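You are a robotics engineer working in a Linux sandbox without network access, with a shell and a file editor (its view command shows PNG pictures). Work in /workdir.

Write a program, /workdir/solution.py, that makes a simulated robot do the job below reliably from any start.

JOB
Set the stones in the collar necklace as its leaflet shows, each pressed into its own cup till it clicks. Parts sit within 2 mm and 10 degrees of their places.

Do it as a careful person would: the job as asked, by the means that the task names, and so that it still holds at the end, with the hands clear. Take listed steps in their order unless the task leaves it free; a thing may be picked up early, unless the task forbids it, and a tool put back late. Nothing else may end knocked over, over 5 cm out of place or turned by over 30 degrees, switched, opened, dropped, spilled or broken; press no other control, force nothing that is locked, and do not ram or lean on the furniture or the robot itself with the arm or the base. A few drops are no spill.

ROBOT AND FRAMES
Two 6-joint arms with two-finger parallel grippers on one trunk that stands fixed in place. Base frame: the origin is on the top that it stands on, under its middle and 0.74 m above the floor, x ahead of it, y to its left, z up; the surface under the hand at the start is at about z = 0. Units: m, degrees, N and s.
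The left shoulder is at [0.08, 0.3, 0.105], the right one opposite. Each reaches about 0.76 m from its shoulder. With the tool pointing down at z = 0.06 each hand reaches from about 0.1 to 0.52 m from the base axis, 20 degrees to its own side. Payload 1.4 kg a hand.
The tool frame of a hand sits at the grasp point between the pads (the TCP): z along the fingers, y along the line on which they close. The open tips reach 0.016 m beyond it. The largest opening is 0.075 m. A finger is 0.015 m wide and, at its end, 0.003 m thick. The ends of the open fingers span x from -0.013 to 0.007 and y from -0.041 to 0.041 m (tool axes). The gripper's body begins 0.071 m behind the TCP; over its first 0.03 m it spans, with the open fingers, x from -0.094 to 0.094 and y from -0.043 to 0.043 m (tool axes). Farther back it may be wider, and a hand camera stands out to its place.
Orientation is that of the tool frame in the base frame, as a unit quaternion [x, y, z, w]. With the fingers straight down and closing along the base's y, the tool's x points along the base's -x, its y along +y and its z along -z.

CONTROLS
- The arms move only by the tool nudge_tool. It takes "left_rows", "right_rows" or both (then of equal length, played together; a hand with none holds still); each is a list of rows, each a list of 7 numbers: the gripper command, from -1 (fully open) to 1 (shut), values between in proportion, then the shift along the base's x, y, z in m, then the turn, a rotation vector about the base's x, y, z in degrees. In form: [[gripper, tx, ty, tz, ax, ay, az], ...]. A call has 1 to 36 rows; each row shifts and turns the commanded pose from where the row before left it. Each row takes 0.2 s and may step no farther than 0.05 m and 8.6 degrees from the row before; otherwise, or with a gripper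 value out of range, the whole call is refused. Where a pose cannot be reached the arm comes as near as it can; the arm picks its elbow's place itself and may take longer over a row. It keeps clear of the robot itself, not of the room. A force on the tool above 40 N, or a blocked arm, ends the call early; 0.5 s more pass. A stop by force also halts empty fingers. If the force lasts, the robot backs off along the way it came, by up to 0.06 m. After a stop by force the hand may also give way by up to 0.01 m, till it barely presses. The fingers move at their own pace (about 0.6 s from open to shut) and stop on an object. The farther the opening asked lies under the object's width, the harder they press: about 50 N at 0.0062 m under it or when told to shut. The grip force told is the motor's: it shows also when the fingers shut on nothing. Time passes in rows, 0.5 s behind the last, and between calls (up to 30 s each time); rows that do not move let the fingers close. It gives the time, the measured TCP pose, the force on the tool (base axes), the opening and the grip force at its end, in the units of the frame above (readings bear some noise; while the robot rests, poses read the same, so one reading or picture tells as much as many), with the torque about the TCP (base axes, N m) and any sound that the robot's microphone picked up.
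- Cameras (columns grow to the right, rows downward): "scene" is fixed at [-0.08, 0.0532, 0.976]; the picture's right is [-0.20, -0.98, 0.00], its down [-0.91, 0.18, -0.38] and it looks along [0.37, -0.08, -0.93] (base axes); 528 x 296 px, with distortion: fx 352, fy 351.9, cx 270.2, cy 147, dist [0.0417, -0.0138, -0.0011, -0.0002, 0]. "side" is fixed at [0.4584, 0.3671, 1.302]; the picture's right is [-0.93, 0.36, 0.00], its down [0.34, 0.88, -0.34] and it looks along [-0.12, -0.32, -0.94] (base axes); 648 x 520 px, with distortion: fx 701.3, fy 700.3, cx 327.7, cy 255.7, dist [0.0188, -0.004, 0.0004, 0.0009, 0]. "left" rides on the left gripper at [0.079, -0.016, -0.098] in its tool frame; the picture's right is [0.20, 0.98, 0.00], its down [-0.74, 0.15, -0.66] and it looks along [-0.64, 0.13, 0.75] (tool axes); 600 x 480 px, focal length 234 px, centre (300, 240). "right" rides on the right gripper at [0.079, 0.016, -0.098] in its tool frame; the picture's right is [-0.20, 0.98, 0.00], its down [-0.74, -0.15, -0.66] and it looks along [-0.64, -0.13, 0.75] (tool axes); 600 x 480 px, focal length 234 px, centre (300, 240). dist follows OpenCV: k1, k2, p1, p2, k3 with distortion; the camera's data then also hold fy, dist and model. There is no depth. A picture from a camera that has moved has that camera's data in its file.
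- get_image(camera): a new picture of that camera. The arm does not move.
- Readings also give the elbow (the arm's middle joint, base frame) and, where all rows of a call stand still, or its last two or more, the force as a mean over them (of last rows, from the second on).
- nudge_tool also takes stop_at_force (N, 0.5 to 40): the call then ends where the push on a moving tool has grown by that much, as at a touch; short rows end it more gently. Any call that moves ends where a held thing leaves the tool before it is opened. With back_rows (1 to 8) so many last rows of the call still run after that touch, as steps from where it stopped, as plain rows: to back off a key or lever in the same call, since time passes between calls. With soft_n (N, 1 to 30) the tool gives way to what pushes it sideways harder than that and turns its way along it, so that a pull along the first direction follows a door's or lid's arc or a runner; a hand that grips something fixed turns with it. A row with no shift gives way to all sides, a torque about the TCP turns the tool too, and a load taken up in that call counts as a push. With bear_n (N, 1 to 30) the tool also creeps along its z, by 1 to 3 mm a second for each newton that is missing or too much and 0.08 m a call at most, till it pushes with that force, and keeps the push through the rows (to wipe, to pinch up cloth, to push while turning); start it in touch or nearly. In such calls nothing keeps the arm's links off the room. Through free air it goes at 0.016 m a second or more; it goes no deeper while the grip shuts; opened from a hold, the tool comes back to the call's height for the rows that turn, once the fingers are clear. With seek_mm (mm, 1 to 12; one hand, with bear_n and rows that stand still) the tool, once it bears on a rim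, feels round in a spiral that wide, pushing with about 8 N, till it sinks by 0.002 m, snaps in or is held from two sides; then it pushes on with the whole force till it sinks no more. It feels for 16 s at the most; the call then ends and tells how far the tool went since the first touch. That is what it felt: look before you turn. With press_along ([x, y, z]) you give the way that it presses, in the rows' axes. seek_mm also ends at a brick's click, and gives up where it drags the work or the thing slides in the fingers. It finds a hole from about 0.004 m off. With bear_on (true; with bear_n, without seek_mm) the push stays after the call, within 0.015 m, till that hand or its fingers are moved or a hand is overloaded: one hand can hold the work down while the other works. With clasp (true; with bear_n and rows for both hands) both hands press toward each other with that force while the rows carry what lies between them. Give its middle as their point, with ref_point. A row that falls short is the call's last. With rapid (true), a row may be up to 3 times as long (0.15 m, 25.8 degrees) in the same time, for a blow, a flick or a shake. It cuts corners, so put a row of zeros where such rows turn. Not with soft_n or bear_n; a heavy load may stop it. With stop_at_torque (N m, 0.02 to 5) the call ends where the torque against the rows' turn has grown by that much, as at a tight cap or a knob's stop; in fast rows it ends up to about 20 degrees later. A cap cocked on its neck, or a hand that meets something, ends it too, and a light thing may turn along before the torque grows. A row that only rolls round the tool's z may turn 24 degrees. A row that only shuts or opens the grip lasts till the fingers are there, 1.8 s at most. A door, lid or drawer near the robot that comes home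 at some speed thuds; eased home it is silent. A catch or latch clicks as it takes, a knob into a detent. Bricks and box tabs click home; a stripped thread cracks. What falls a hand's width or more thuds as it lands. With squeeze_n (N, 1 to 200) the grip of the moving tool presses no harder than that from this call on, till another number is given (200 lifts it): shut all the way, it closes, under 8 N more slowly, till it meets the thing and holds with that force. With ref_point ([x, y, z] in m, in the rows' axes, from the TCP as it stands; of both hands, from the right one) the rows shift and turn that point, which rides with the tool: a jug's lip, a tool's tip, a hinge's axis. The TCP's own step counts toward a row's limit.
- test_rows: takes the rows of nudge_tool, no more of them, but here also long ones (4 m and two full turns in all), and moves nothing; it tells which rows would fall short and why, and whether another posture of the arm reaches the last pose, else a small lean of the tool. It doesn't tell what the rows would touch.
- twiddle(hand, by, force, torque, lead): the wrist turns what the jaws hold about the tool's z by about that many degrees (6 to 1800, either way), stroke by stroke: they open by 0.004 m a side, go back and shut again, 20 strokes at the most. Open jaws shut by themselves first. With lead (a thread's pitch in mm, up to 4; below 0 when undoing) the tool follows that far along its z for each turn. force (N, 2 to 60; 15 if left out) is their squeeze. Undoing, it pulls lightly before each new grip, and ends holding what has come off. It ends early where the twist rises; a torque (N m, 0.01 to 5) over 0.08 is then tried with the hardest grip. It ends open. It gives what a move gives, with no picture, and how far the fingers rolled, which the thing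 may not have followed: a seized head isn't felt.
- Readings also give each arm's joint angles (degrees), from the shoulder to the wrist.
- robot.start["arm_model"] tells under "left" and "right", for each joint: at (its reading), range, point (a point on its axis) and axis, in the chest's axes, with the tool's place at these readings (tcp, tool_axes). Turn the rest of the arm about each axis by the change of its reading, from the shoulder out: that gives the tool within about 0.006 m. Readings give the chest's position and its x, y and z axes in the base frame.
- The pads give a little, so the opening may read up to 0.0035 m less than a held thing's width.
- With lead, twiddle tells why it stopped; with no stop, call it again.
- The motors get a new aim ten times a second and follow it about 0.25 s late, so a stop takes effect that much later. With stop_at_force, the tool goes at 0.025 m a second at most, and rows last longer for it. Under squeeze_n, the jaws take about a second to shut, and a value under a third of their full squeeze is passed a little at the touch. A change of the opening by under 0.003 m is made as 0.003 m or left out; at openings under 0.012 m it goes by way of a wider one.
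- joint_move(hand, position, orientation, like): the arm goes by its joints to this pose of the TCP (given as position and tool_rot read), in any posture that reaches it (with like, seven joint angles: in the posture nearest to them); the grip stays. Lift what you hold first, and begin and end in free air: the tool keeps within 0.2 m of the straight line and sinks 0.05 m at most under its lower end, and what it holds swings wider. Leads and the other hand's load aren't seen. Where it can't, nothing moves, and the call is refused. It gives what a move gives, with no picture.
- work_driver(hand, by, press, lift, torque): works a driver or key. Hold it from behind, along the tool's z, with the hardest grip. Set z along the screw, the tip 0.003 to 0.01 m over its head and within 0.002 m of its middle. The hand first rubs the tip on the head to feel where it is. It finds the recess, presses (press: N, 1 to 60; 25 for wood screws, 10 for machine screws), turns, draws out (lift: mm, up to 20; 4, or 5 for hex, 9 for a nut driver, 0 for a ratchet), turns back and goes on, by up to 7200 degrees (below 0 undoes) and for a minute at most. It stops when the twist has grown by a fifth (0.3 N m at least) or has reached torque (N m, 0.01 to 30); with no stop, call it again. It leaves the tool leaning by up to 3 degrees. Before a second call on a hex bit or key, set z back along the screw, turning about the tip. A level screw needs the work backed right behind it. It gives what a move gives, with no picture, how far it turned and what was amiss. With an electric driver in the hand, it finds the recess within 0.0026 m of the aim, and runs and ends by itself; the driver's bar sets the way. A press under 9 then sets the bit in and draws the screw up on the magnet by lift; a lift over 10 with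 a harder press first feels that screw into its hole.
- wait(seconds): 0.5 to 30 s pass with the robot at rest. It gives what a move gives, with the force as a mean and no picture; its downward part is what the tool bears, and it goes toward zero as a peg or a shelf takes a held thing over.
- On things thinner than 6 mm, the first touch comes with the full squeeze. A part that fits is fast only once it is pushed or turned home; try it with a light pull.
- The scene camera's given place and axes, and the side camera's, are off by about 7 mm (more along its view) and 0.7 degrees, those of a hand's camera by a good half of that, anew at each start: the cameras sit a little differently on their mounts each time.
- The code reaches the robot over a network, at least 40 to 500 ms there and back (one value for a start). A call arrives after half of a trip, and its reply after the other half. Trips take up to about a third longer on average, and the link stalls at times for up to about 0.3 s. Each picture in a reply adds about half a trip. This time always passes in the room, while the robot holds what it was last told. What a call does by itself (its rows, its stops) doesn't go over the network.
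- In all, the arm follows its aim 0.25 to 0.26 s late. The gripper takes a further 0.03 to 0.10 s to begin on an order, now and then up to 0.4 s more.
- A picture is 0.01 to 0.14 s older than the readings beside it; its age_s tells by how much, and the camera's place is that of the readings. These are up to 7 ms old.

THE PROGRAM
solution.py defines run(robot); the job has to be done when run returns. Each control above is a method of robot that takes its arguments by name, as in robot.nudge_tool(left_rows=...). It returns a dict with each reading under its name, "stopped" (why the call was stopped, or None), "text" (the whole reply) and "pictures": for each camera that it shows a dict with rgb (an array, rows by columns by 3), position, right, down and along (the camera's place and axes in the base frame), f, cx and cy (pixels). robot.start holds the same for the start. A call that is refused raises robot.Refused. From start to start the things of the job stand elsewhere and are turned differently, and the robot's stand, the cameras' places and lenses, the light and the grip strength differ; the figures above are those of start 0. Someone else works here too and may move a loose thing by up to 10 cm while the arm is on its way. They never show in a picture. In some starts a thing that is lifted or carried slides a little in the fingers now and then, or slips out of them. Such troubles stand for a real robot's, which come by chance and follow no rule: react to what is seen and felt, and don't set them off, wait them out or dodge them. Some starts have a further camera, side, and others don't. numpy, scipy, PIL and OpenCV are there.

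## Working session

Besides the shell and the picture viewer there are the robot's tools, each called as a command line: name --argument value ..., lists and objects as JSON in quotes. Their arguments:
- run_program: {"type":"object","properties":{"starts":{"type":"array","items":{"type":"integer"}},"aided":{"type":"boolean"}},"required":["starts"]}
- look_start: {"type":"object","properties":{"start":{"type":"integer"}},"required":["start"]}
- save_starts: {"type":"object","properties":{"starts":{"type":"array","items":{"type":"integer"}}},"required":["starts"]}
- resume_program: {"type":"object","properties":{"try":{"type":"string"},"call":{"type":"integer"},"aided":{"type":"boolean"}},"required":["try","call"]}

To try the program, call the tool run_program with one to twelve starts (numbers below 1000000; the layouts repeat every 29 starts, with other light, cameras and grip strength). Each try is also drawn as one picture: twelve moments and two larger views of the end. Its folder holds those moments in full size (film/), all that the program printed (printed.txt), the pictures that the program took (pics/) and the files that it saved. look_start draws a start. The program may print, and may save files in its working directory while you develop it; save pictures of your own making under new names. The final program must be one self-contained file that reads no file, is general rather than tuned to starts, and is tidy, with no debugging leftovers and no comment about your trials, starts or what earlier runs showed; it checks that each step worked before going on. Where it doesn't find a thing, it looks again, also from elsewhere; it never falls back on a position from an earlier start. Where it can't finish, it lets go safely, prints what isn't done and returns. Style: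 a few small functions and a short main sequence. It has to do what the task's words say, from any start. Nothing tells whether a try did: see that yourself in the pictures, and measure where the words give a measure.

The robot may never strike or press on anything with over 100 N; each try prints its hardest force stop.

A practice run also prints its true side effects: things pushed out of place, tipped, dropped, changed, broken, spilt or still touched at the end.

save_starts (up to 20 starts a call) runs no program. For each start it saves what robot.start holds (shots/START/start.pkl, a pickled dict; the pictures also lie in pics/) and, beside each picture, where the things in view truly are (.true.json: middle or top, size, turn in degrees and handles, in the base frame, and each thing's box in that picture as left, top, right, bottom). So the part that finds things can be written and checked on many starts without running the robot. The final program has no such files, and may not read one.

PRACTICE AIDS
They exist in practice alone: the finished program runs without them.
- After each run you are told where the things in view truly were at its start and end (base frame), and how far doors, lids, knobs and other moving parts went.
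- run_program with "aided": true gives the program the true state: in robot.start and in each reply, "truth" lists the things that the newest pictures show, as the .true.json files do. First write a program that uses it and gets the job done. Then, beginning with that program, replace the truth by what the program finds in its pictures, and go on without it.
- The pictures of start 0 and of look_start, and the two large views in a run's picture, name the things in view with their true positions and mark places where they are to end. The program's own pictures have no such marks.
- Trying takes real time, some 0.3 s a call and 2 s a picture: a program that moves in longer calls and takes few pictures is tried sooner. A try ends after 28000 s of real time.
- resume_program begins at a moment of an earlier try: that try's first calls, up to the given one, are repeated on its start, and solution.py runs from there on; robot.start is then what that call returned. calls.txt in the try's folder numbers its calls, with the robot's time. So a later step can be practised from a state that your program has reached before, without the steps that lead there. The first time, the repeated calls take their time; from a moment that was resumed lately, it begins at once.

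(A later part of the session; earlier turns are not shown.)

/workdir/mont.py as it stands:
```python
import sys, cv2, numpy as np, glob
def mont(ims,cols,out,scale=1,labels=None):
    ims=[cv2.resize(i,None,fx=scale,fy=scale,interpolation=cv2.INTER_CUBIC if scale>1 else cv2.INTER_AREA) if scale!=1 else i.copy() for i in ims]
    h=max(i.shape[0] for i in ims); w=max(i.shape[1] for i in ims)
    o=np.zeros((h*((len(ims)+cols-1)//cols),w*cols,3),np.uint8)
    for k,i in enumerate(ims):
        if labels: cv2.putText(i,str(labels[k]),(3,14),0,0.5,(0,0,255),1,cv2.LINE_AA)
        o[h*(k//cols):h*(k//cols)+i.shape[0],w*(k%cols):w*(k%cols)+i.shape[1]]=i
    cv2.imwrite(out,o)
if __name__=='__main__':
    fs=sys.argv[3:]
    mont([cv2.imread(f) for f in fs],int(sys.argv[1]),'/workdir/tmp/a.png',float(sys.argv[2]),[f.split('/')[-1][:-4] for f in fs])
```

View /workdir/tmp/a.png

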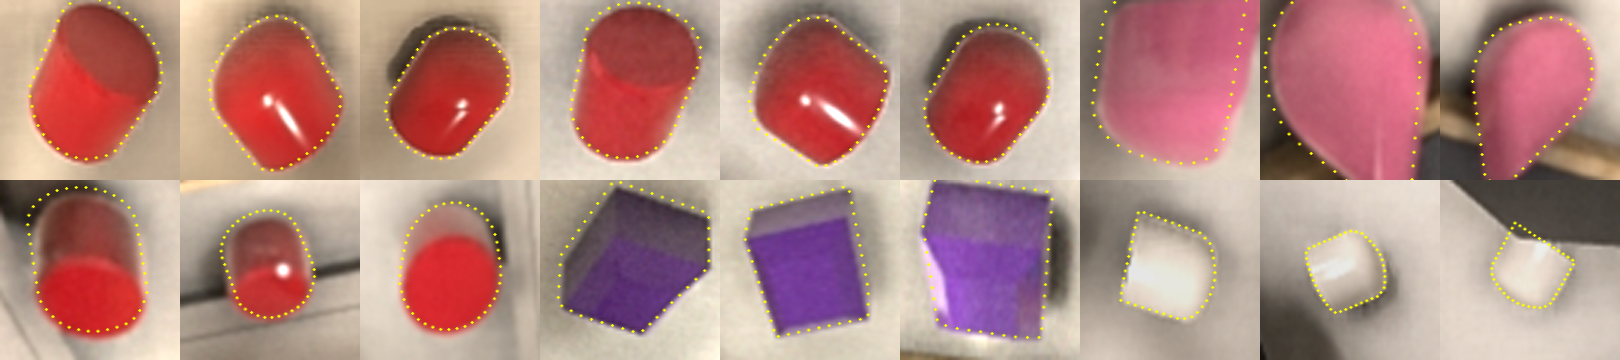

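```bash
cd /workdir && ls && wc -l core.py stones.py xdev.py fitdev.py solution.py
```

```text
__pycache__
ba.py
core.py
core_v1.py
dev.py
errm.py
errm2.py
fingerba.py
fingerba2.py
fitdev.py
kin.py
mont.py
pics
plot.py
runs
shots
show.py
showc.py
solution.py
start0
stones.py
tl.py
tmp
vis.py
xdev.py
  685 core.py
  186 stones.py
   41 xdev.py
   30 fitdev.py
   35 solution.py
  977 total
```

```bash
cd /workdir && cat core.py
```

```text
import cv2
import numpy as np
from scipy.interpolate import CubicSpline
from scipy.spatial.transform import Rotation

MM = 1e-3
UP = np.array([0.0, 0.0, 1.0])


# ---------------------------------------------------------------- geometry

def rot(vectors):
    vectors = np.asarray(vectors, float)
    return Rotation.from_rotvec(np.nan_to_num(vectors).reshape(-1, 3)).as_matrix().reshape(vectors.shape + (3,))


def frame(R=np.eye(3), p=(0, 0, 0)):
    T = np.zeros(np.broadcast_shapes(np.shape(R)[:-2], np.shape(p)[:-1]) + (4, 4))
    T[..., :3, :3], T[..., :3, 3], T[..., 3, 3] = R, p, 1
    return T


def small(x):
    """The pose given by a shift and a rotation vector."""
    return frame(rot(x[3:6]), x[:3])


def turned(R, vectors):
    return (R @ np.asarray(vectors)[..., None])[..., 0]


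def inv(T):
    back = np.swapaxes(T[..., :3, :3], -1, -2)
    return frame(back, -turned(back, T[..., :3, 3]))


def apply(T, points):
    """Points moved by one pose, or a list of points moved by each of many poses."""
    shift = T[..., None, :3, 3] if T.ndim > 2 else T[:3, 3]
    return np.asarray(points) @ np.swapaxes(T[..., :3, :3], -1, -2) + shift


def gap(A, B):
    """Shift and rotation vector that lead from pose B to pose A."""
    return np.r_[A[:3, 3] - B[:3, 3], Rotation.from_matrix(A[:3, :3] @ B[:3, :3].T).as_rotvec()]


def moved(T, shift=(0, 0, 0), turn=(0, 0, 0)):
    return frame(rot(turn) @ T[..., :3, :3], T[..., :3, 3] + shift)


def length(v):
    return np.linalg.norm(v, axis=-1)


def dot(a, b):
    return (a * b).sum(-1)


def swing(axis, a, b):
    """The angle about an axis that leads from a to b."""
    return np.arctan2(dot(axis, np.cross(a, b)), dot(a, b) - dot(axis, a) * dot(axis, b))


def unit(v):
    return v / np.maximum(np.linalg.norm(v, axis=-1, keepdims=True), 1e-12)


def circle(degrees):
    a = np.radians(degrees)
    return np.stack([np.cos(a), np.sin(a)], -1)


def at_height(points, z):
    return np.c_[points, np.broadcast_to(z, len(points))]


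def pointing(p, yaw, tilt=0.0):
    """A tool pose, fingers down; tilt swings them toward the heading yaw, away from the camera."""
    R = rot(np.radians(yaw)[..., None] * UP) @ rot(np.radians(tilt)[..., None] * [0, -1, 0])
    return frame(R @ np.diag([-1.0, 1.0, -1.0]), p)


# ---------------------------------------------------------------- the kit
# Poses are in the board's frame: origin on the table under its middle, x toward the leaflet.

BOARD_HALF = np.array([140, 260]) * MM
MAT_HALF = BOARD_HALF - 4.2 * MM
MAT_Z, BOARD_Z, PLATE_Z, RIM_Z = np.array([10, 10.6, 13.45, 17.15]) * MM
NECK = np.array([62 * MM, 0.0])
DISC_RADIUS = 58.4 * MM
PLATE_MIDDLE = np.array([-27 * MM, 0.0])
PLATE_RADII = np.array([88.94, 88.22, 86.68, 85.07, 84.07, 84.17, 85.37,
                        87.54, 90.43, 93.81, 97.5, 101.43, 105.47]) * MM      # every 10 degrees

# The leaflet's steps: colour, and the cup's distance and bearing from the neck's middle.
LEAFLET = [
    [('teal', 78, 0), ('red', 78, 23), ('red', 78, -23), ('teal', 78, 46), ('teal', 78, -46),
     ('white', 78, 69), ('white', 78, -69)],
    [('purple', 116, 19), ('purple', 116, -19), ('green', 114, 38), ('green', 114, -38)],
    [('pink', 161, 0), ('blue', 115, 0)],
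]
CUT = dict(white='round', teal='round', red='round', green='square', purple='square', blue='oval', pink='drop')


def cup_place(distance, bearing):
    return NECK - distance * MM * circle(-bearing)


def girdle(cut):
    """Points along a stone's outline as it sits in its cup, and their outward normals."""
    if cut == 'round':
        normals = circle(np.arange(0, 360, 15))
        return 8 * MM * normals, normals
    if cut == 'oval':
        ring = circle(np.arange(0, 360, 11.25))
        return ring * [15 * MM, 11 * MM], unit(ring / [15, 11])
    if cut == 'square':
        normals = circle(np.repeat([45, 135, 225, 315], 5))
        along = np.tile(np.linspace(-5, 5, 5), 4)[:, None] * normals[:, ::-1] * [-1, 1]
        return (8.5 * normals + along) * MM, normals
    normals = circle(np.r_[[60] * 4, np.linspace(60, 300, 17), [300] * 4])
    along = np.r_[-12, -9, -6, -3, [0] * 17, 3, 6, 9, 12][:, None] * normals[:, ::-1] * [-1, 1]
    return (9.5 * normals + along) * MM, normals


def plate_outline():
    knots = np.arange(-120, 121, 10)
    radius = CubicSpline(knots, np.r_[PLATE_RADII[:0:-1], PLATE_RADII])
    bearings = np.arange(-118, 119, 2)
    points = PLATE_MIDDLE - radius(bearings)[:, None] * circle(bearings)
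    return points, unit(np.gradient(points, axis=0)[:, ::-1] * [1, -1])


def kit_edges():
    """Edges of board and collar: point, way toward the dark side, facing, dark band's height, on the collar?"""
    parts = []

    def add(points, z, darker, facing=0, band=0.0, on_collar=1):
        darker = np.broadcast_to(darker, points.shape)
        parts.append(np.c_[at_height(points, z), at_height(darker, 0), [[facing, band, on_collar]] * len(points)])

    for colour, *place in sum(LEAFLET, []):
        points, normals = girdle(CUT[colour])
        inner = cup_place(*place) + points + 0.27 * MM * normals
        add(inner, PLATE_Z, normals, -1, 3 * MM)
        add(inner + 2 * MM * normals, PLATE_Z, -normals, -1, 4 * MM)
        add(inner + 2 * MM * normals, RIM_Z, normals, 1, 4 * MM)
    points, normals = plate_outline()
    add(points, PLATE_Z, normals)
    normals = circle(np.linspace(110, 250, 40))
    add(NECK + DISC_RADIUS * normals, RIM_Z, normals, on_collar=0)
    for normal, count in (([1, 0], 70), ([-1, 0], 70), ([0, 1], 40), ([0, -1], 40)):
        along = np.linspace(-0.95, 0.95, count)[:, None] * np.abs(normal[::-1])
        add((normal + along) * MAT_HALF, MAT_Z, -np.array(normal), on_collar=0)
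    return np.vstack(parts)


EDGES = kit_edges()


# ---------------------------------------------------------------- pictures

FOCAL, CENTRE, SIZE = 234.0, np.array([299.5, 239.5]), np.array([600, 480])


def project(camera, points):
    """Pixels of points in a hand camera at the given pose."""
    local = apply(inv(camera), points)
    return local[..., :2] / np.maximum(local[..., 2:], 0.01) * FOCAL + CENTRE


def sample(image, pixels):
    u, v = pixels[..., 0].astype(np.float32), pixels[..., 1].astype(np.float32)
    return cv2.remap(image, u, v, cv2.INTER_CUBIC, borderMode=cv2.BORDER_REPLICATE)


def in_view(hidden, pixels, border=4):
    inside = ((pixels >= border) & (pixels < SIZE - border)).all(-1)
    u, v = np.moveaxis(np.clip(pixels, 0, SIZE - 1).astype(int), -1, 0)
    return inside & (hidden[v, u] == 0)


def find_steps(image, pixels, normals, reach):
    """How far along each normal the image falls most steeply, and by what share of its brightness."""
    if not len(pixels):
        return np.zeros(0), np.zeros(0)
    t = np.arange(-reach - 1, reach + 1.01, 0.5)
    line = pixels[:, None] + t[None, :, None] * normals[:, None]
    profile = sum(sample(image, line + k * normals[:, None, ::-1] * [1, -1]) for k in (-1, 0, 1)) / 3
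    fall = profile[:, :-2] - profile[:, 2:]
    k, i = np.argmax(fall[:, 1:-1], 1) + 1, np.arange(len(pixels))
    a, b, c = fall[i, k - 1], fall[i, k], fall[i, k + 1]
    offset = t[k + 1] + 0.5 * np.clip(0.5 * (a - c) / np.minimum(a - 2 * b + c, -1e-6), -0.5, 0.5)
    return offset, np.where((b >= a) & (b >= c), b, 0) / (np.abs(profile[i, k + 1]) + 10)


def picture_pose(picture):
    R = np.array([picture['right'], picture['down'], picture['along']]).T
    return frame(Rotation.from_matrix(R).as_matrix(), picture['position'])


def from_above(picture, points):
    """The colours that any camera's picture shows at base-frame points; zero outside it."""
    local = apply(inv(picture_pose(picture)), points)
    ray = local[..., :2] / np.maximum(local[..., 2:], 1e-3)
    ray *= 1 + picture.get('dist', [0])[0] * (ray ** 2).sum(-1, keepdims=True)
    u, v = np.moveaxis(ray * picture['f'] + [picture['cx'], picture['cy']], -1, 0).astype(np.float32)
    return cv2.remap(cv2.blur(picture['rgb'], (3, 3)), u, v, cv2.INTER_LINEAR).astype(np.float32)


def find_board(pictures):
    """The board's rough pose in the base frame: where a gold patch lies amid a dark oblong."""
    cell = 4 * MM
    grid = np.stack(np.meshgrid(np.arange(-0.05, 0.8, cell), np.arange(-0.7, 0.7, cell), [MAT_Z], indexing='ij'), -1)
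    grid, gold, dark = grid[:, :, 0], 0, 0
    for picture in pictures:
        rgb = from_above(picture, grid)
        level = rgb.mean(2) / np.percentile(picture['rgb'].mean(2), 90)
        warmth = (rgb[..., 0] - rgb[..., 2]) / (rgb.sum(2) + 1)
        gold = gold + ((warmth > 0.14) & (level > 0.45)).astype(np.float32)
        dark = dark + ((warmth < 0.1) & (level > 0.05) & (level < 0.5)).astype(np.float32)
    offsets = np.stack(np.meshgrid(*[np.arange(-80, 81) * cell] * 2, indexing='ij'), -1)
    best = (-np.inf, None)
    for yaw in np.radians(np.arange(-30, 31, 2)):
        local = offsets @ rot(yaw * UP)[:2, :2]
        collar = (np.linalg.norm(local - PLATE_MIDDLE, axis=2) < 0.088) | (np.linalg.norm(local - NECK, axis=2) < 0.06)
        board = (np.abs(local) < MAT_HALF).all(2)
        around = (np.abs(local) < MAT_HALF + 0.025).all(2) & ~board
        mat = board & ~collar
        score = (cv2.filter2D(gold, -1, 3 * collar - mat.astype(np.float32))
                 + cv2.filter2D(dark, -1, mat.astype(np.float32) - collar - 2 * around))
        k = np.unravel_index(np.argmax(score), score.shape)
        if score[k] > best[0]:
            best = (score[k], frame(rot(yaw * UP), grid[k] * [1, 1, 0]))
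    return best[1]


# ---------------------------------------------------------------- an arm's joints

JOINTS = [0, 1, 3, 4, 5, 6]
SQUARED = np.radians([0, 25, 75, 80, 90, 0])


class Chain:
    """An arm's nominal kinematics in the base frame: a turret, three parallel joints, a side joint and a roll."""

    def __init__(self, start, side):
        model, chest = start['arm_model'][side], np.array(start['chest position'])
        self.first = self.home = np.radians(model['at'])[JOINTS]
        self.limits = np.radians(model['range'])[JOINTS]
        self.points = np.array(model['point'])[JOINTS] + chest
        self.axes = unit(np.array(model['axis'])[JOINTS])
        self.tool = frame(Rotation.from_matrix(np.array(model['tool_axes']).T).as_matrix(), model['tcp'] + chest)
        self.tool, self.points, self.axes = self.links(SQUARED)
        self.home = SQUARED
        self.wrist = self.points[5] + self.axes[5] * dot(self.points[4] - self.points[5], self.axes[5])

    def links(self, q):
        """The tool's pose, and a point and direction of each joint's axis."""
        R, p, points, axes = np.eye(3), np.zeros(3), [], []
        for j in range(6):
            axes.append(turned(R, self.axes[j]) + 0 * q[..., :1])
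            points.append(turned(R, self.points[j]) + p + 0 * q[..., :1])
            R = R @ rot(self.axes[j] * (q - self.home)[..., j, None])
            p = points[j] - turned(R, self.points[j])
        return frame(R, p) @ self.tool, np.stack(points, -2), np.stack(axes, -2)

    def pose(self, q):
        return self.links(q)[0]

    def solve(self, target):
        """The joint angles that give the target; NaN where it is out of reach."""
        (turret, across, _, _, side, roll), (foot, shoulder, elbow, knuckle) = self.axes, self.points[:4]
        motion = target @ inv(self.tool)
        wrist = turned(motion[..., :3, :3], self.wrist) + motion[..., :3, 3]
        q0 = swing(turret, self.wrist - foot, wrist - foot)
        back = rot(-q0[..., None] * turret)
        R, wrist = back @ motion[..., :3, :3], foot + turned(back, wrist - foot)
        pitch = swing(across, roll, turned(R, roll))
        pitched = rot(pitch[..., None] * across)
        R = np.swapaxes(pitched, -1, -2) @ R
        q4 = swing(side, roll, turned(R, roll))
        q5 = swing(roll, side, turned(rot(-q4[..., None] * side) @ R, side))
        span = wrist + turned(pitched, knuckle - self.wrist) - shoulder
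        upper, fore = elbow - shoulder, knuckle - elbow
        bend = (dot(span, span) - dot(upper, upper) - dot(fore, fore)) / (2 * length(upper) * length(fore))
        q2 = np.arccos(np.where(np.abs(bend) < 0.985, bend, np.nan)) - swing(across, upper, fore)
        q1 = swing(across, upper + turned(rot(q2[..., None] * across), fore), span)
        return self.home + np.stack([q0, q1, q2, pitch - q1 - q2, q4, q5], -1)

    def margin(self, q):
        """Degrees to the nearest joint limit."""
        return np.nan_to_num(np.degrees(np.minimum(q - self.limits[:, 0], self.limits[:, 1] - q).min(-1)), nan=-99)

    def slopes(self, q):
        """How far each joint moves the TCP per radian."""
        pose, points, axes = self.links(q)
        return np.cross(axes, pose[..., None, :3, 3] - points)

    def levers(self, q):
        """The lever arms of the hand's weight about the joints."""
        pose, points, axes = self.links(q)
        return np.cross(apply(pose, [[-0.04, 0, -0.11]]) - points, axes)[..., 2]


# ---------------------------------------------------------------- where a hand truly is

BASE, OFFSET, SAG, MOUNT, PLAY, COLLAR = (slice(0, 6), slice(6, 12), slice(12, 18), slice(18, 24),
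                                          slice(24, 30), slice(30, 33))
PLAY_SPREAD = np.radians([0.2, 0.12, 0.12, 0.18, 0.18, 0.12])
PRIOR_SPREAD = np.r_[0.008, 0.008, 0.002, np.radians([0.15, 0.15, 1.5]), np.radians([1.5] * 6),
                     np.radians([0.1, 2, 2, 8, 8, 0.1]), [4 * MM] * 3, np.radians([0.5] * 3),
                     PLAY_SPREAD, 0.3 * MM, 0.3 * MM, np.radians(0.2)]
JOLT_SPREAD = np.r_[MM, MM, 0, 0, 0, 0.003, np.zeros(24), MM, MM, 0.01]      # board and collar are loose
# A finger's tip, kink and root in the tool frame, from the pad's plane: inner front, outer front, inner back corner.
FINGER = np.array([[[6.2, -0.2, 15.38], [6.2, 2.68, 15.38], [-5.37, -0.26, 15.38]],
                   [[6.2, 0.8, -11.73], [6.21, 7.47, -11.73], [-29.55, 0.86, -11.73]],
                   [[6.5, 2.9, -45.0], [6.54, 21.21, -45.0], [-60.56, 3.23, -45.0]]]) * MM


def finger(side, opening):
    return (FINGER + [0, opening / 2, 0]) * [1, side, 1]


def finger_edges(mount, opening):
    """Points on the fingers' outline in the tool frame, and their image normals toward the dark."""
    points, normals = [], []
    for side in (1, -1):
        tip, kink, root = finger(side, opening)
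        lines = [(tip[1], kink[1], 10), (kink[1], root[1], 12), (tip[0], tip[1], 3)]
        if side * mount[1, 3] < opening / 2 - 4 * MM:
            lines += [(kink[2], tip[2], 8), (root[2], kink[2], 10)]
        for a, b, count in lines:
            t = np.linspace(0.15, 0.85, count) if count > 3 else np.full(count, 0.5)
            way = unit(np.diff(project(mount, np.array([a, b])), axis=0))
            points.append(a + t[:, None] * (b - a))
            normals.append(np.repeat(way[:, ::-1] * [-side, side], count, 0))
    return np.vstack(points), np.vstack(normals)


class Calibration:
    """Learns from pictures how an arm's readings relate to the board: a Kalman filter over edge offsets."""
< truncated lines 344-393 >
...r that worked."""
        shades = 100 * np.log(grey / 20 + 1)

        def measure(x, reach):
            mount = self.mount(x)
            points, normals = finger_edges(mount, opening)
            offsets, falls = find_steps(shades if reach > 4 else grey, project(mount, points), normals, reach)
            J = pixel_slopes(mount, points, normals) @ self.slopes(self.mount, x)
            return offsets[falls > 0.12], J[falls > 0.12]

        x, P, errors = self.update(measure, self.P, 25 if self.P[MOUNT, MOUNT][0, 0] > 4e-6 else 7, 1.5)
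        if (errors < 0.5).sum() < 35:
            return False
        self.x, self.P = x, P
        return True

    def see_kit(self, grey, hidden, q, loaded=False):
        """Fits the pose of this picture. Gives the state for it and the number of edge points that agree."""
        slopes = [self.slopes(lambda x: self.camera(q, x), self.x),
                  self.slopes(lambda x: inv(self.collar(x)) @ self.camera(q, x), self.x)]

        def edges(x, reach):
            camera = self.camera(q, x)
            for on_collar, pose in enumerate((camera, inv(self.collar(x)) @ camera)):
                points, normals = visible_edges(EDGES[EDGES[:, 8] == on_collar], pose, hidden, reach)
                yield project(pose, points), normals, pixel_slopes(pose, points, normals) @ slopes[on_collar]

        def measure(x, reach):
            pixels, normals, J = (np.concatenate(part) for part in zip(*edges(x, reach)))
            offsets, falls = find_steps(grey, pixels, normals, reach)
            return offsets[falls > 0.1], J[falls > 0.1]

        J = np.vstack([part[2] for part in edges(self.x, 1.5)])
        for jolt in (0.1, 1, 4) if len(J) > 120 else (0.1,) if len(J) > 15 else ():
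            P = self.P + np.diag((jolt * JOLT_SPREAD) ** 2)
            P[PLAY, PLAY] = np.diag((PLAY_SPREAD * (6 if loaded else 1)) ** 2)
            x, fitted, errors = self.update(measure, P, 2 + 4 * np.sqrt(np.median(dot(J @ P, J))), 1.5)
            agreeing = int((errors < 0.4).sum())
            if agreeing > 0.55 * len(J) and (x - self.x) @ np.linalg.solve(P, x - self.x) < 40:
                if not loaded:
                    self.x, self.P = x.copy(), fitted
                    self.x[PLAY], self.P[PLAY, :], self.P[:, PLAY] = 0, 0, 0
                    self.P[PLAY, PLAY] = np.diag(PLAY_SPREAD ** 2)
                return x, agreeing
        return self.x.copy(), 0


def pixel_slopes(camera, points, normals):
    """How far the points' pixels move along the normals per shift and turn of the camera."""
    local = apply(inv(camera), points)
    depth = local[..., 2:]
    pull = FOCAL / depth * np.concatenate([normals, -dot(normals, local[..., :2])[..., None] / depth], -1)
    return np.concatenate([-pull, np.cross(pull, local)], -1)


def visible_edges(edges, camera, hidden, reach):
    """The edge points worth seeking in this view, and their image normals toward the dark."""
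    points, darker, facing, band, on_collar = edges[:, :3], edges[:, 3:6], *edges[:, 6:].T
    pixels, sight = project(camera, points), camera[:3, 3] - points
    normals = unit(project(camera, points + 1e-4 * np.cross(darker, UP)) - pixels)[:, ::-1] * [1, -1]
    normals *= np.sign(((project(camera, points + 1e-4 * darker) - pixels) * normals).sum(1))[:, None]
    toward = (sight * darker).sum(1)
    width = np.abs(((project(camera, points + band[:, None] * UP) - pixels) * normals).sum(1))
    wall = (facing * toward > 0) & (width > 2) & (reach < 3)
    outline = (facing == 0) & ((toward < 0) | (on_collar == 0) | (reach > 2))
    use = (wall | outline) & in_view(hidden, pixels) & (unit(sight)[:, 2] > 0.38) & (sight @ camera[:3, 2] < -0.03)
    return points[use], normals[use]


def hand_mask(mount, opening, grow=4):
    """The pixels that the gripper covers in its own camera."""
    mask = np.zeros(SIZE[::-1], np.uint8)
    body = np.array([[x, y, z] for x in (-0.09, 0.008) for y in (-0.068, 0.068) for z in (-0.06, -0.1)])
    parts = [body]
    for side in (1, -1):
        tip, kink, root = finger(side, opening)
        parts += [np.r_[tip, kink], np.r_[kink, root, root + [0, side * 0.007, -0.02]]]
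    for part in parts:
        cv2.fillConvexPoly(mask, cv2.convexHull(np.rint(project(mount, part)).astype(np.int32)), 1)
    return cv2.dilate(mask, cv2.getStructuringElement(cv2.MORPH_ELLIPSE, (2 * grow + 1,) * 2))


def read_pose(reply, side):
    return frame(Rotation.from_quat(reply[side + '_tool_rot']).as_matrix(), reply[side + '_position'])


# ---------------------------------------------------------------- room to move

LEAFLET_FOOT, LEAFLET_FACE = np.array([0.172, 0, 0]), np.array([-0.81, 0, 0.587])
BASKET = np.array([0, -0.55, 0]), np.array([0.25, 0.13, 0.09])
PINS = np.array([[-27, 99], [-27, -99]]) * MM
ARM_FEET = np.array([[0.06, 0.3, 0], [0.06, -0.3, 0]])
BODY = np.array([[x, y, z] for x in (-0.094, -0.05, 0) for y in (-0.043, 0, 0.043) for z in (-0.071, -0.101)]
                + [[x, y, z] for x in (0.05, 0.094) for y in (-0.03, 0.03) for z in (-0.071, -0.101, -0.125)]
                + [[x, y, z] for x in (-0.03, 0.015) for y in (-0.068, 0.068) for z in (-0.09, -0.13)])


def solid(excess):
    """Distance to a solid, from how far a point lies beyond each pair of its faces."""
    return length(np.maximum(excess, 0)) + np.minimum(excess.max(-1), 0)


def box_distance(points, middle, half):
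    return solid(np.abs(points - middle) - half)


def post_distance(points, middle, radius, height):
    return solid(np.stack([length(points[..., :2] - middle[:2]) - radius, points[..., 2] - height], -1))


def plate_radius(points):
    x, y = np.moveaxis(points[..., :2] - PLATE_MIDDLE, -1, 0)
    return np.interp(np.degrees(np.arctan2(np.abs(y), -x)), np.arange(0, 121, 10), PLATE_RADII, right=0)


def ground_distance(points, plate_z=PLATE_Z):
    """Distance to the table and to the board with the collar, taken as a flat plate."""
    return np.min([points[..., 2], box_distance(points, 0, np.r_[BOARD_HALF, BOARD_Z]),
                   post_distance(points, PLATE_MIDDLE, plate_radius(points), plate_z),
                   post_distance(points, NECK, DISC_RADIUS, RIM_Z)], 0)


def fixture_distance(points, board):
    """Distance to the leaflet, the basket, the camera's pole, the collar's holders and the arms' feet."""
    based = apply(board, points)
    return np.min([(points - LEAFLET_FOOT) @ LEAFLET_FACE, box_distance(points, *BASKET),
                   post_distance(based, np.zeros(2), 0.05, 1), post_distance(points, NECK, DISC_RADIUS, 0.02)]
                  + [post_distance(points, pin, 0.004, 0.025) for pin in PINS]
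                  + [post_distance(based, foot, 0.04, 0.15) for foot in ARM_FEET]
                  + [box_distance(based, foot, [0.04, 0.1, 0.015]) for foot in ARM_FEET], 0)


def hand_skin(opening):
    """Points on the hand in the tool frame, and the room that each is to have around it."""
    points = [BODY]
    for side in (1, -1):
        tip, kink, root = finger(side, opening)
        for inner, outer, back in np.r_[np.linspace(tip, kink, 6), np.linspace(kink, root, 3)[1:]]:
            points += [np.linspace(inner, back, 3), np.linspace(outer, back + [0, side * 3 * MM, 0], 3)]
    points = np.vstack(points)
    return points, 1.2 * MM + 0.07 * length(points[:, ::2] - FINGER[0, :, ::2].mean(0))


# ---------------------------------------------------------------- a hand

STICTION = np.radians([0.2, 0.7, 0.6, 0.4, 0.5, 0.4])
TUCKED = np.radians([0, 0, 90, 80, 90, 0])
PARKED = np.radians([-45, -15, 100, 80, 90, 0])
WIDEST = 0.075


class View:
    """A hand camera's picture with the poses that go with it."""

    def __init__(self, rgb, tool, mount, collar, opening, agreeing):
        self.rgb, self.tool, self.mount, self.collar = rgb, tool, mount, collar
        self.camera, self.opening, self.agreeing = tool @ mount, opening, agreeing


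class Hand:
    def __init__(self, robot, side, board, stones):
        self.robot, self.side, self.reply, self.stones = robot, side, robot.start, stones
        self.chain = Chain(robot.start, side)
        self.aim = self.q = self.chain.first
        self.opening = WIDEST
        mount = inv(read_pose(robot.start, side)) @ picture_pose(robot.start['pictures'][side])
        self.calibration = Calibration(self.chain, board, mount)

    def reading(self, name):
        return self.reply[f'{self.side}_{name}']

    def pose(self, q=None):
        return self.calibration.tool(self.q if q is None else q, self.calibration.x)

    def joints(self, target):
        return self.calibration.joints(target)

    def board(self):
        return inv(self.calibration.base(self.calibration.x))

    def room(self, poses, opening=None, but=None):
        """The room to spare around the hand at each of these poses."""
        skin, need = hand_skin(self.opening if opening is None else opening)
        points = apply(poses, skin)
        distances = [ground_distance(points, RIM_Z), fixture_distance(points, self.board())]
        distances += [post_distance(points, *stone.post()) for stone in self.stones if stone is not but]
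        return (np.min(distances, 0) - need).min(-1)

    def rows(self, path, rest=0):
        poses = self.chain.pose(np.array([self.aim, *path]))
        steps = [gap(b, a) for a, b in zip(poses, poses[1:])] + [np.zeros(6)] * rest
        grip = float(np.clip(1 - 2 * self.opening / WIDEST, -1, 1))
        return [[grip, *step[:3].tolist(), *np.degrees(step[3:]).tolist()] for step in steps]

    def play(self, path, rest=0, **options):
        """Runs through joint postures, a row each. Tells whether all of them ran."""
        rows = self.rows(path, rest)
        for k in range(0, len(rows), 36):
            self.reply = self.robot.nudge_tool(**{self.side + '_rows': rows[k:k + 36]}, **options)
            self.q = self.chain.solve(read_pose(self.reply, self.side))
            if self.reply['stopped']:
                self.aim = self.q
                return False
        self.aim = path[-1] if len(path) else self.aim
        return True

    def allowed(self, path):
        """Whether the robot finds this path clear of itself."""
        tcp = self.chain.pose(np.array(path))[:, :3, 3]
        if length(tcp[:, None] - ARM_FEET)[..., :2].min() > 0.26 and length(tcp[:, :2]).min() > 0.2:
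            return True
        rows = self.rows([path[k] for k in np.unique(np.linspace(0, len(path) - 1, 36).astype(int))])
        return 'fall short' not in self.robot.test_rows(**{self.side + '_rows': rows})['text']

    def between(self, a, b, step=0.03):
        """Postures evenly spaced from a to b."""
        poses = self.chain.pose(np.linspace(a, b, 7))
        steps = np.array([gap(p, o) for o, p in zip(poses, poses[1:])])
        count = 6 * max(length(steps[:, :3]).max() / step, np.degrees(length(steps[:, 3:]).max()) / 7.5)
        return list(np.linspace(a, b, int(count) + 2)[1:])

    def route(self, q):
        """Postures that lead to q through free air, or None."""
        if self.chain.margin(q) < 1:
            return None
        spare = min(self.room(self.pose(np.array([self.aim, q]))).min(), 0.012) - 2 * MM
        for share in (0, 0.15, 0.3, 0.6, 1):
            stops = [end + share * (TUCKED - end) * [0, 1, 1, 1, 1, 0] for end in (self.aim, q)]
            stops = [self.aim, *stops, q] if share else stops
            path = sum((self.between(a, b) for a, b in zip(stops, stops[1:])), [])
            if self.room(self.pose(np.array(path))).min() > spare and self.allowed(path):
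                return path
        return None

    def travel(self, target):
        """Goes to a pose in free air. Tells whether it got there."""
        path = self.route(self.joints(target)) if self.room(target) > 0 else None
        return path is not None and self.play(path, rest=3)

    def shiver(self, q, count=14):
        """A dying swing about q: it leaves the sticking joints near the middle of their friction."""
        levers = self.chain.slopes(q) * STICTION[:, None] * [1, 1, 2]
        signs = min(((1, 1, a, b, c, 1) for a in (1, -1) for b in (1, -1) for c in (1, -1)),
                    key=lambda s: length(s @ levers))
        low, high = self.chain.limits.T
        return [np.clip(q + STICTION * signs * 2.2 * (1 - k / count) * (-1) ** k, low + 0.01, high - 0.01)
                for k in range(count + 1)]

    def picture(self):
        picture = self.robot.get_image(camera=self.side)['pictures'][self.side]
        self.q = self.chain.solve(picture_pose(picture) @ inv(self.calibration.nominal_mount))
        return picture['rgb']

    def look(self, loaded=False):
        rgb, opening, c = self.picture(), self.reading('grip_width'), self.calibration
        hidden = hand_mask(c.mount(c.x), opening)
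        x, agreeing = c.see_kit(rgb.mean(2, dtype=np.float32), hidden, self.q, loaded)
        return View(rgb, c.tool(self.q, x), c.mount(x), c.collar(x), opening, agreeing)

    def look_around(self, place, count):
        """Close views of a place from different sides."""
        offset, yaw, tilt = (a.ravel() for a in np.meshgrid(range(7), np.arange(0, 360, 24), [-30, -5, 15, 32]))
        poses = pointing(place + at_height(0.045 * (offset > 0)[:, None] * circle(60 * offset), 0.045), yaw, tilt)
        mount, postures = self.calibration.mount(self.calibration.x), self.joints(poses)
        sights = (poses @ mount)[:, :3, 3] - place
        shown = in_view(hand_mask(mount, self.opening, 30), project(poses @ mount, [place])[:, 0], 40)
        usable = shown & (self.chain.margin(postures) > 3)
        usable[usable] = self.room(poses[usable]) > 6 * MM
        views, novelty = [], np.full(len(poses), 60.0)
        for _ in range(25):
            if len(views) == count or not usable.any():
                break
            worth = novelty - 300 * length(sights) - 0.12 * np.degrees(np.abs(postures - self.aim).max(1))
            k = np.argmax(np.where(usable, worth, -np.inf))
            if self.travel(poses[k]):
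                views.append(self.look())
                novelty = np.minimum(novelty, np.degrees(np.arccos(np.minimum(unit(sights) @ unit(sights[k]), 1))))
            usable &= length(postures - postures[k]) > 0.4
        return views

    def around_foot(self, reach, bearing, height, heading, tilt):
        """A pose given from the arm's foot, with angles counted toward the other arm."""
        inward = -1 if self.side == 'left' else 1
        place = np.r_[self.chain.points[0, :2] + reach * circle(inward * bearing), height]
        return inv(self.board()) @ pointing(place, inward * (bearing + heading), tilt)

    def set_opening(self, opening):
        self.opening = opening
        return self.play([], rest=3)

    def park(self):
        path = self.route(PARKED) if np.abs(self.aim - PARKED).max() > 0.01 else []
        return path is not None and self.play(path)
```

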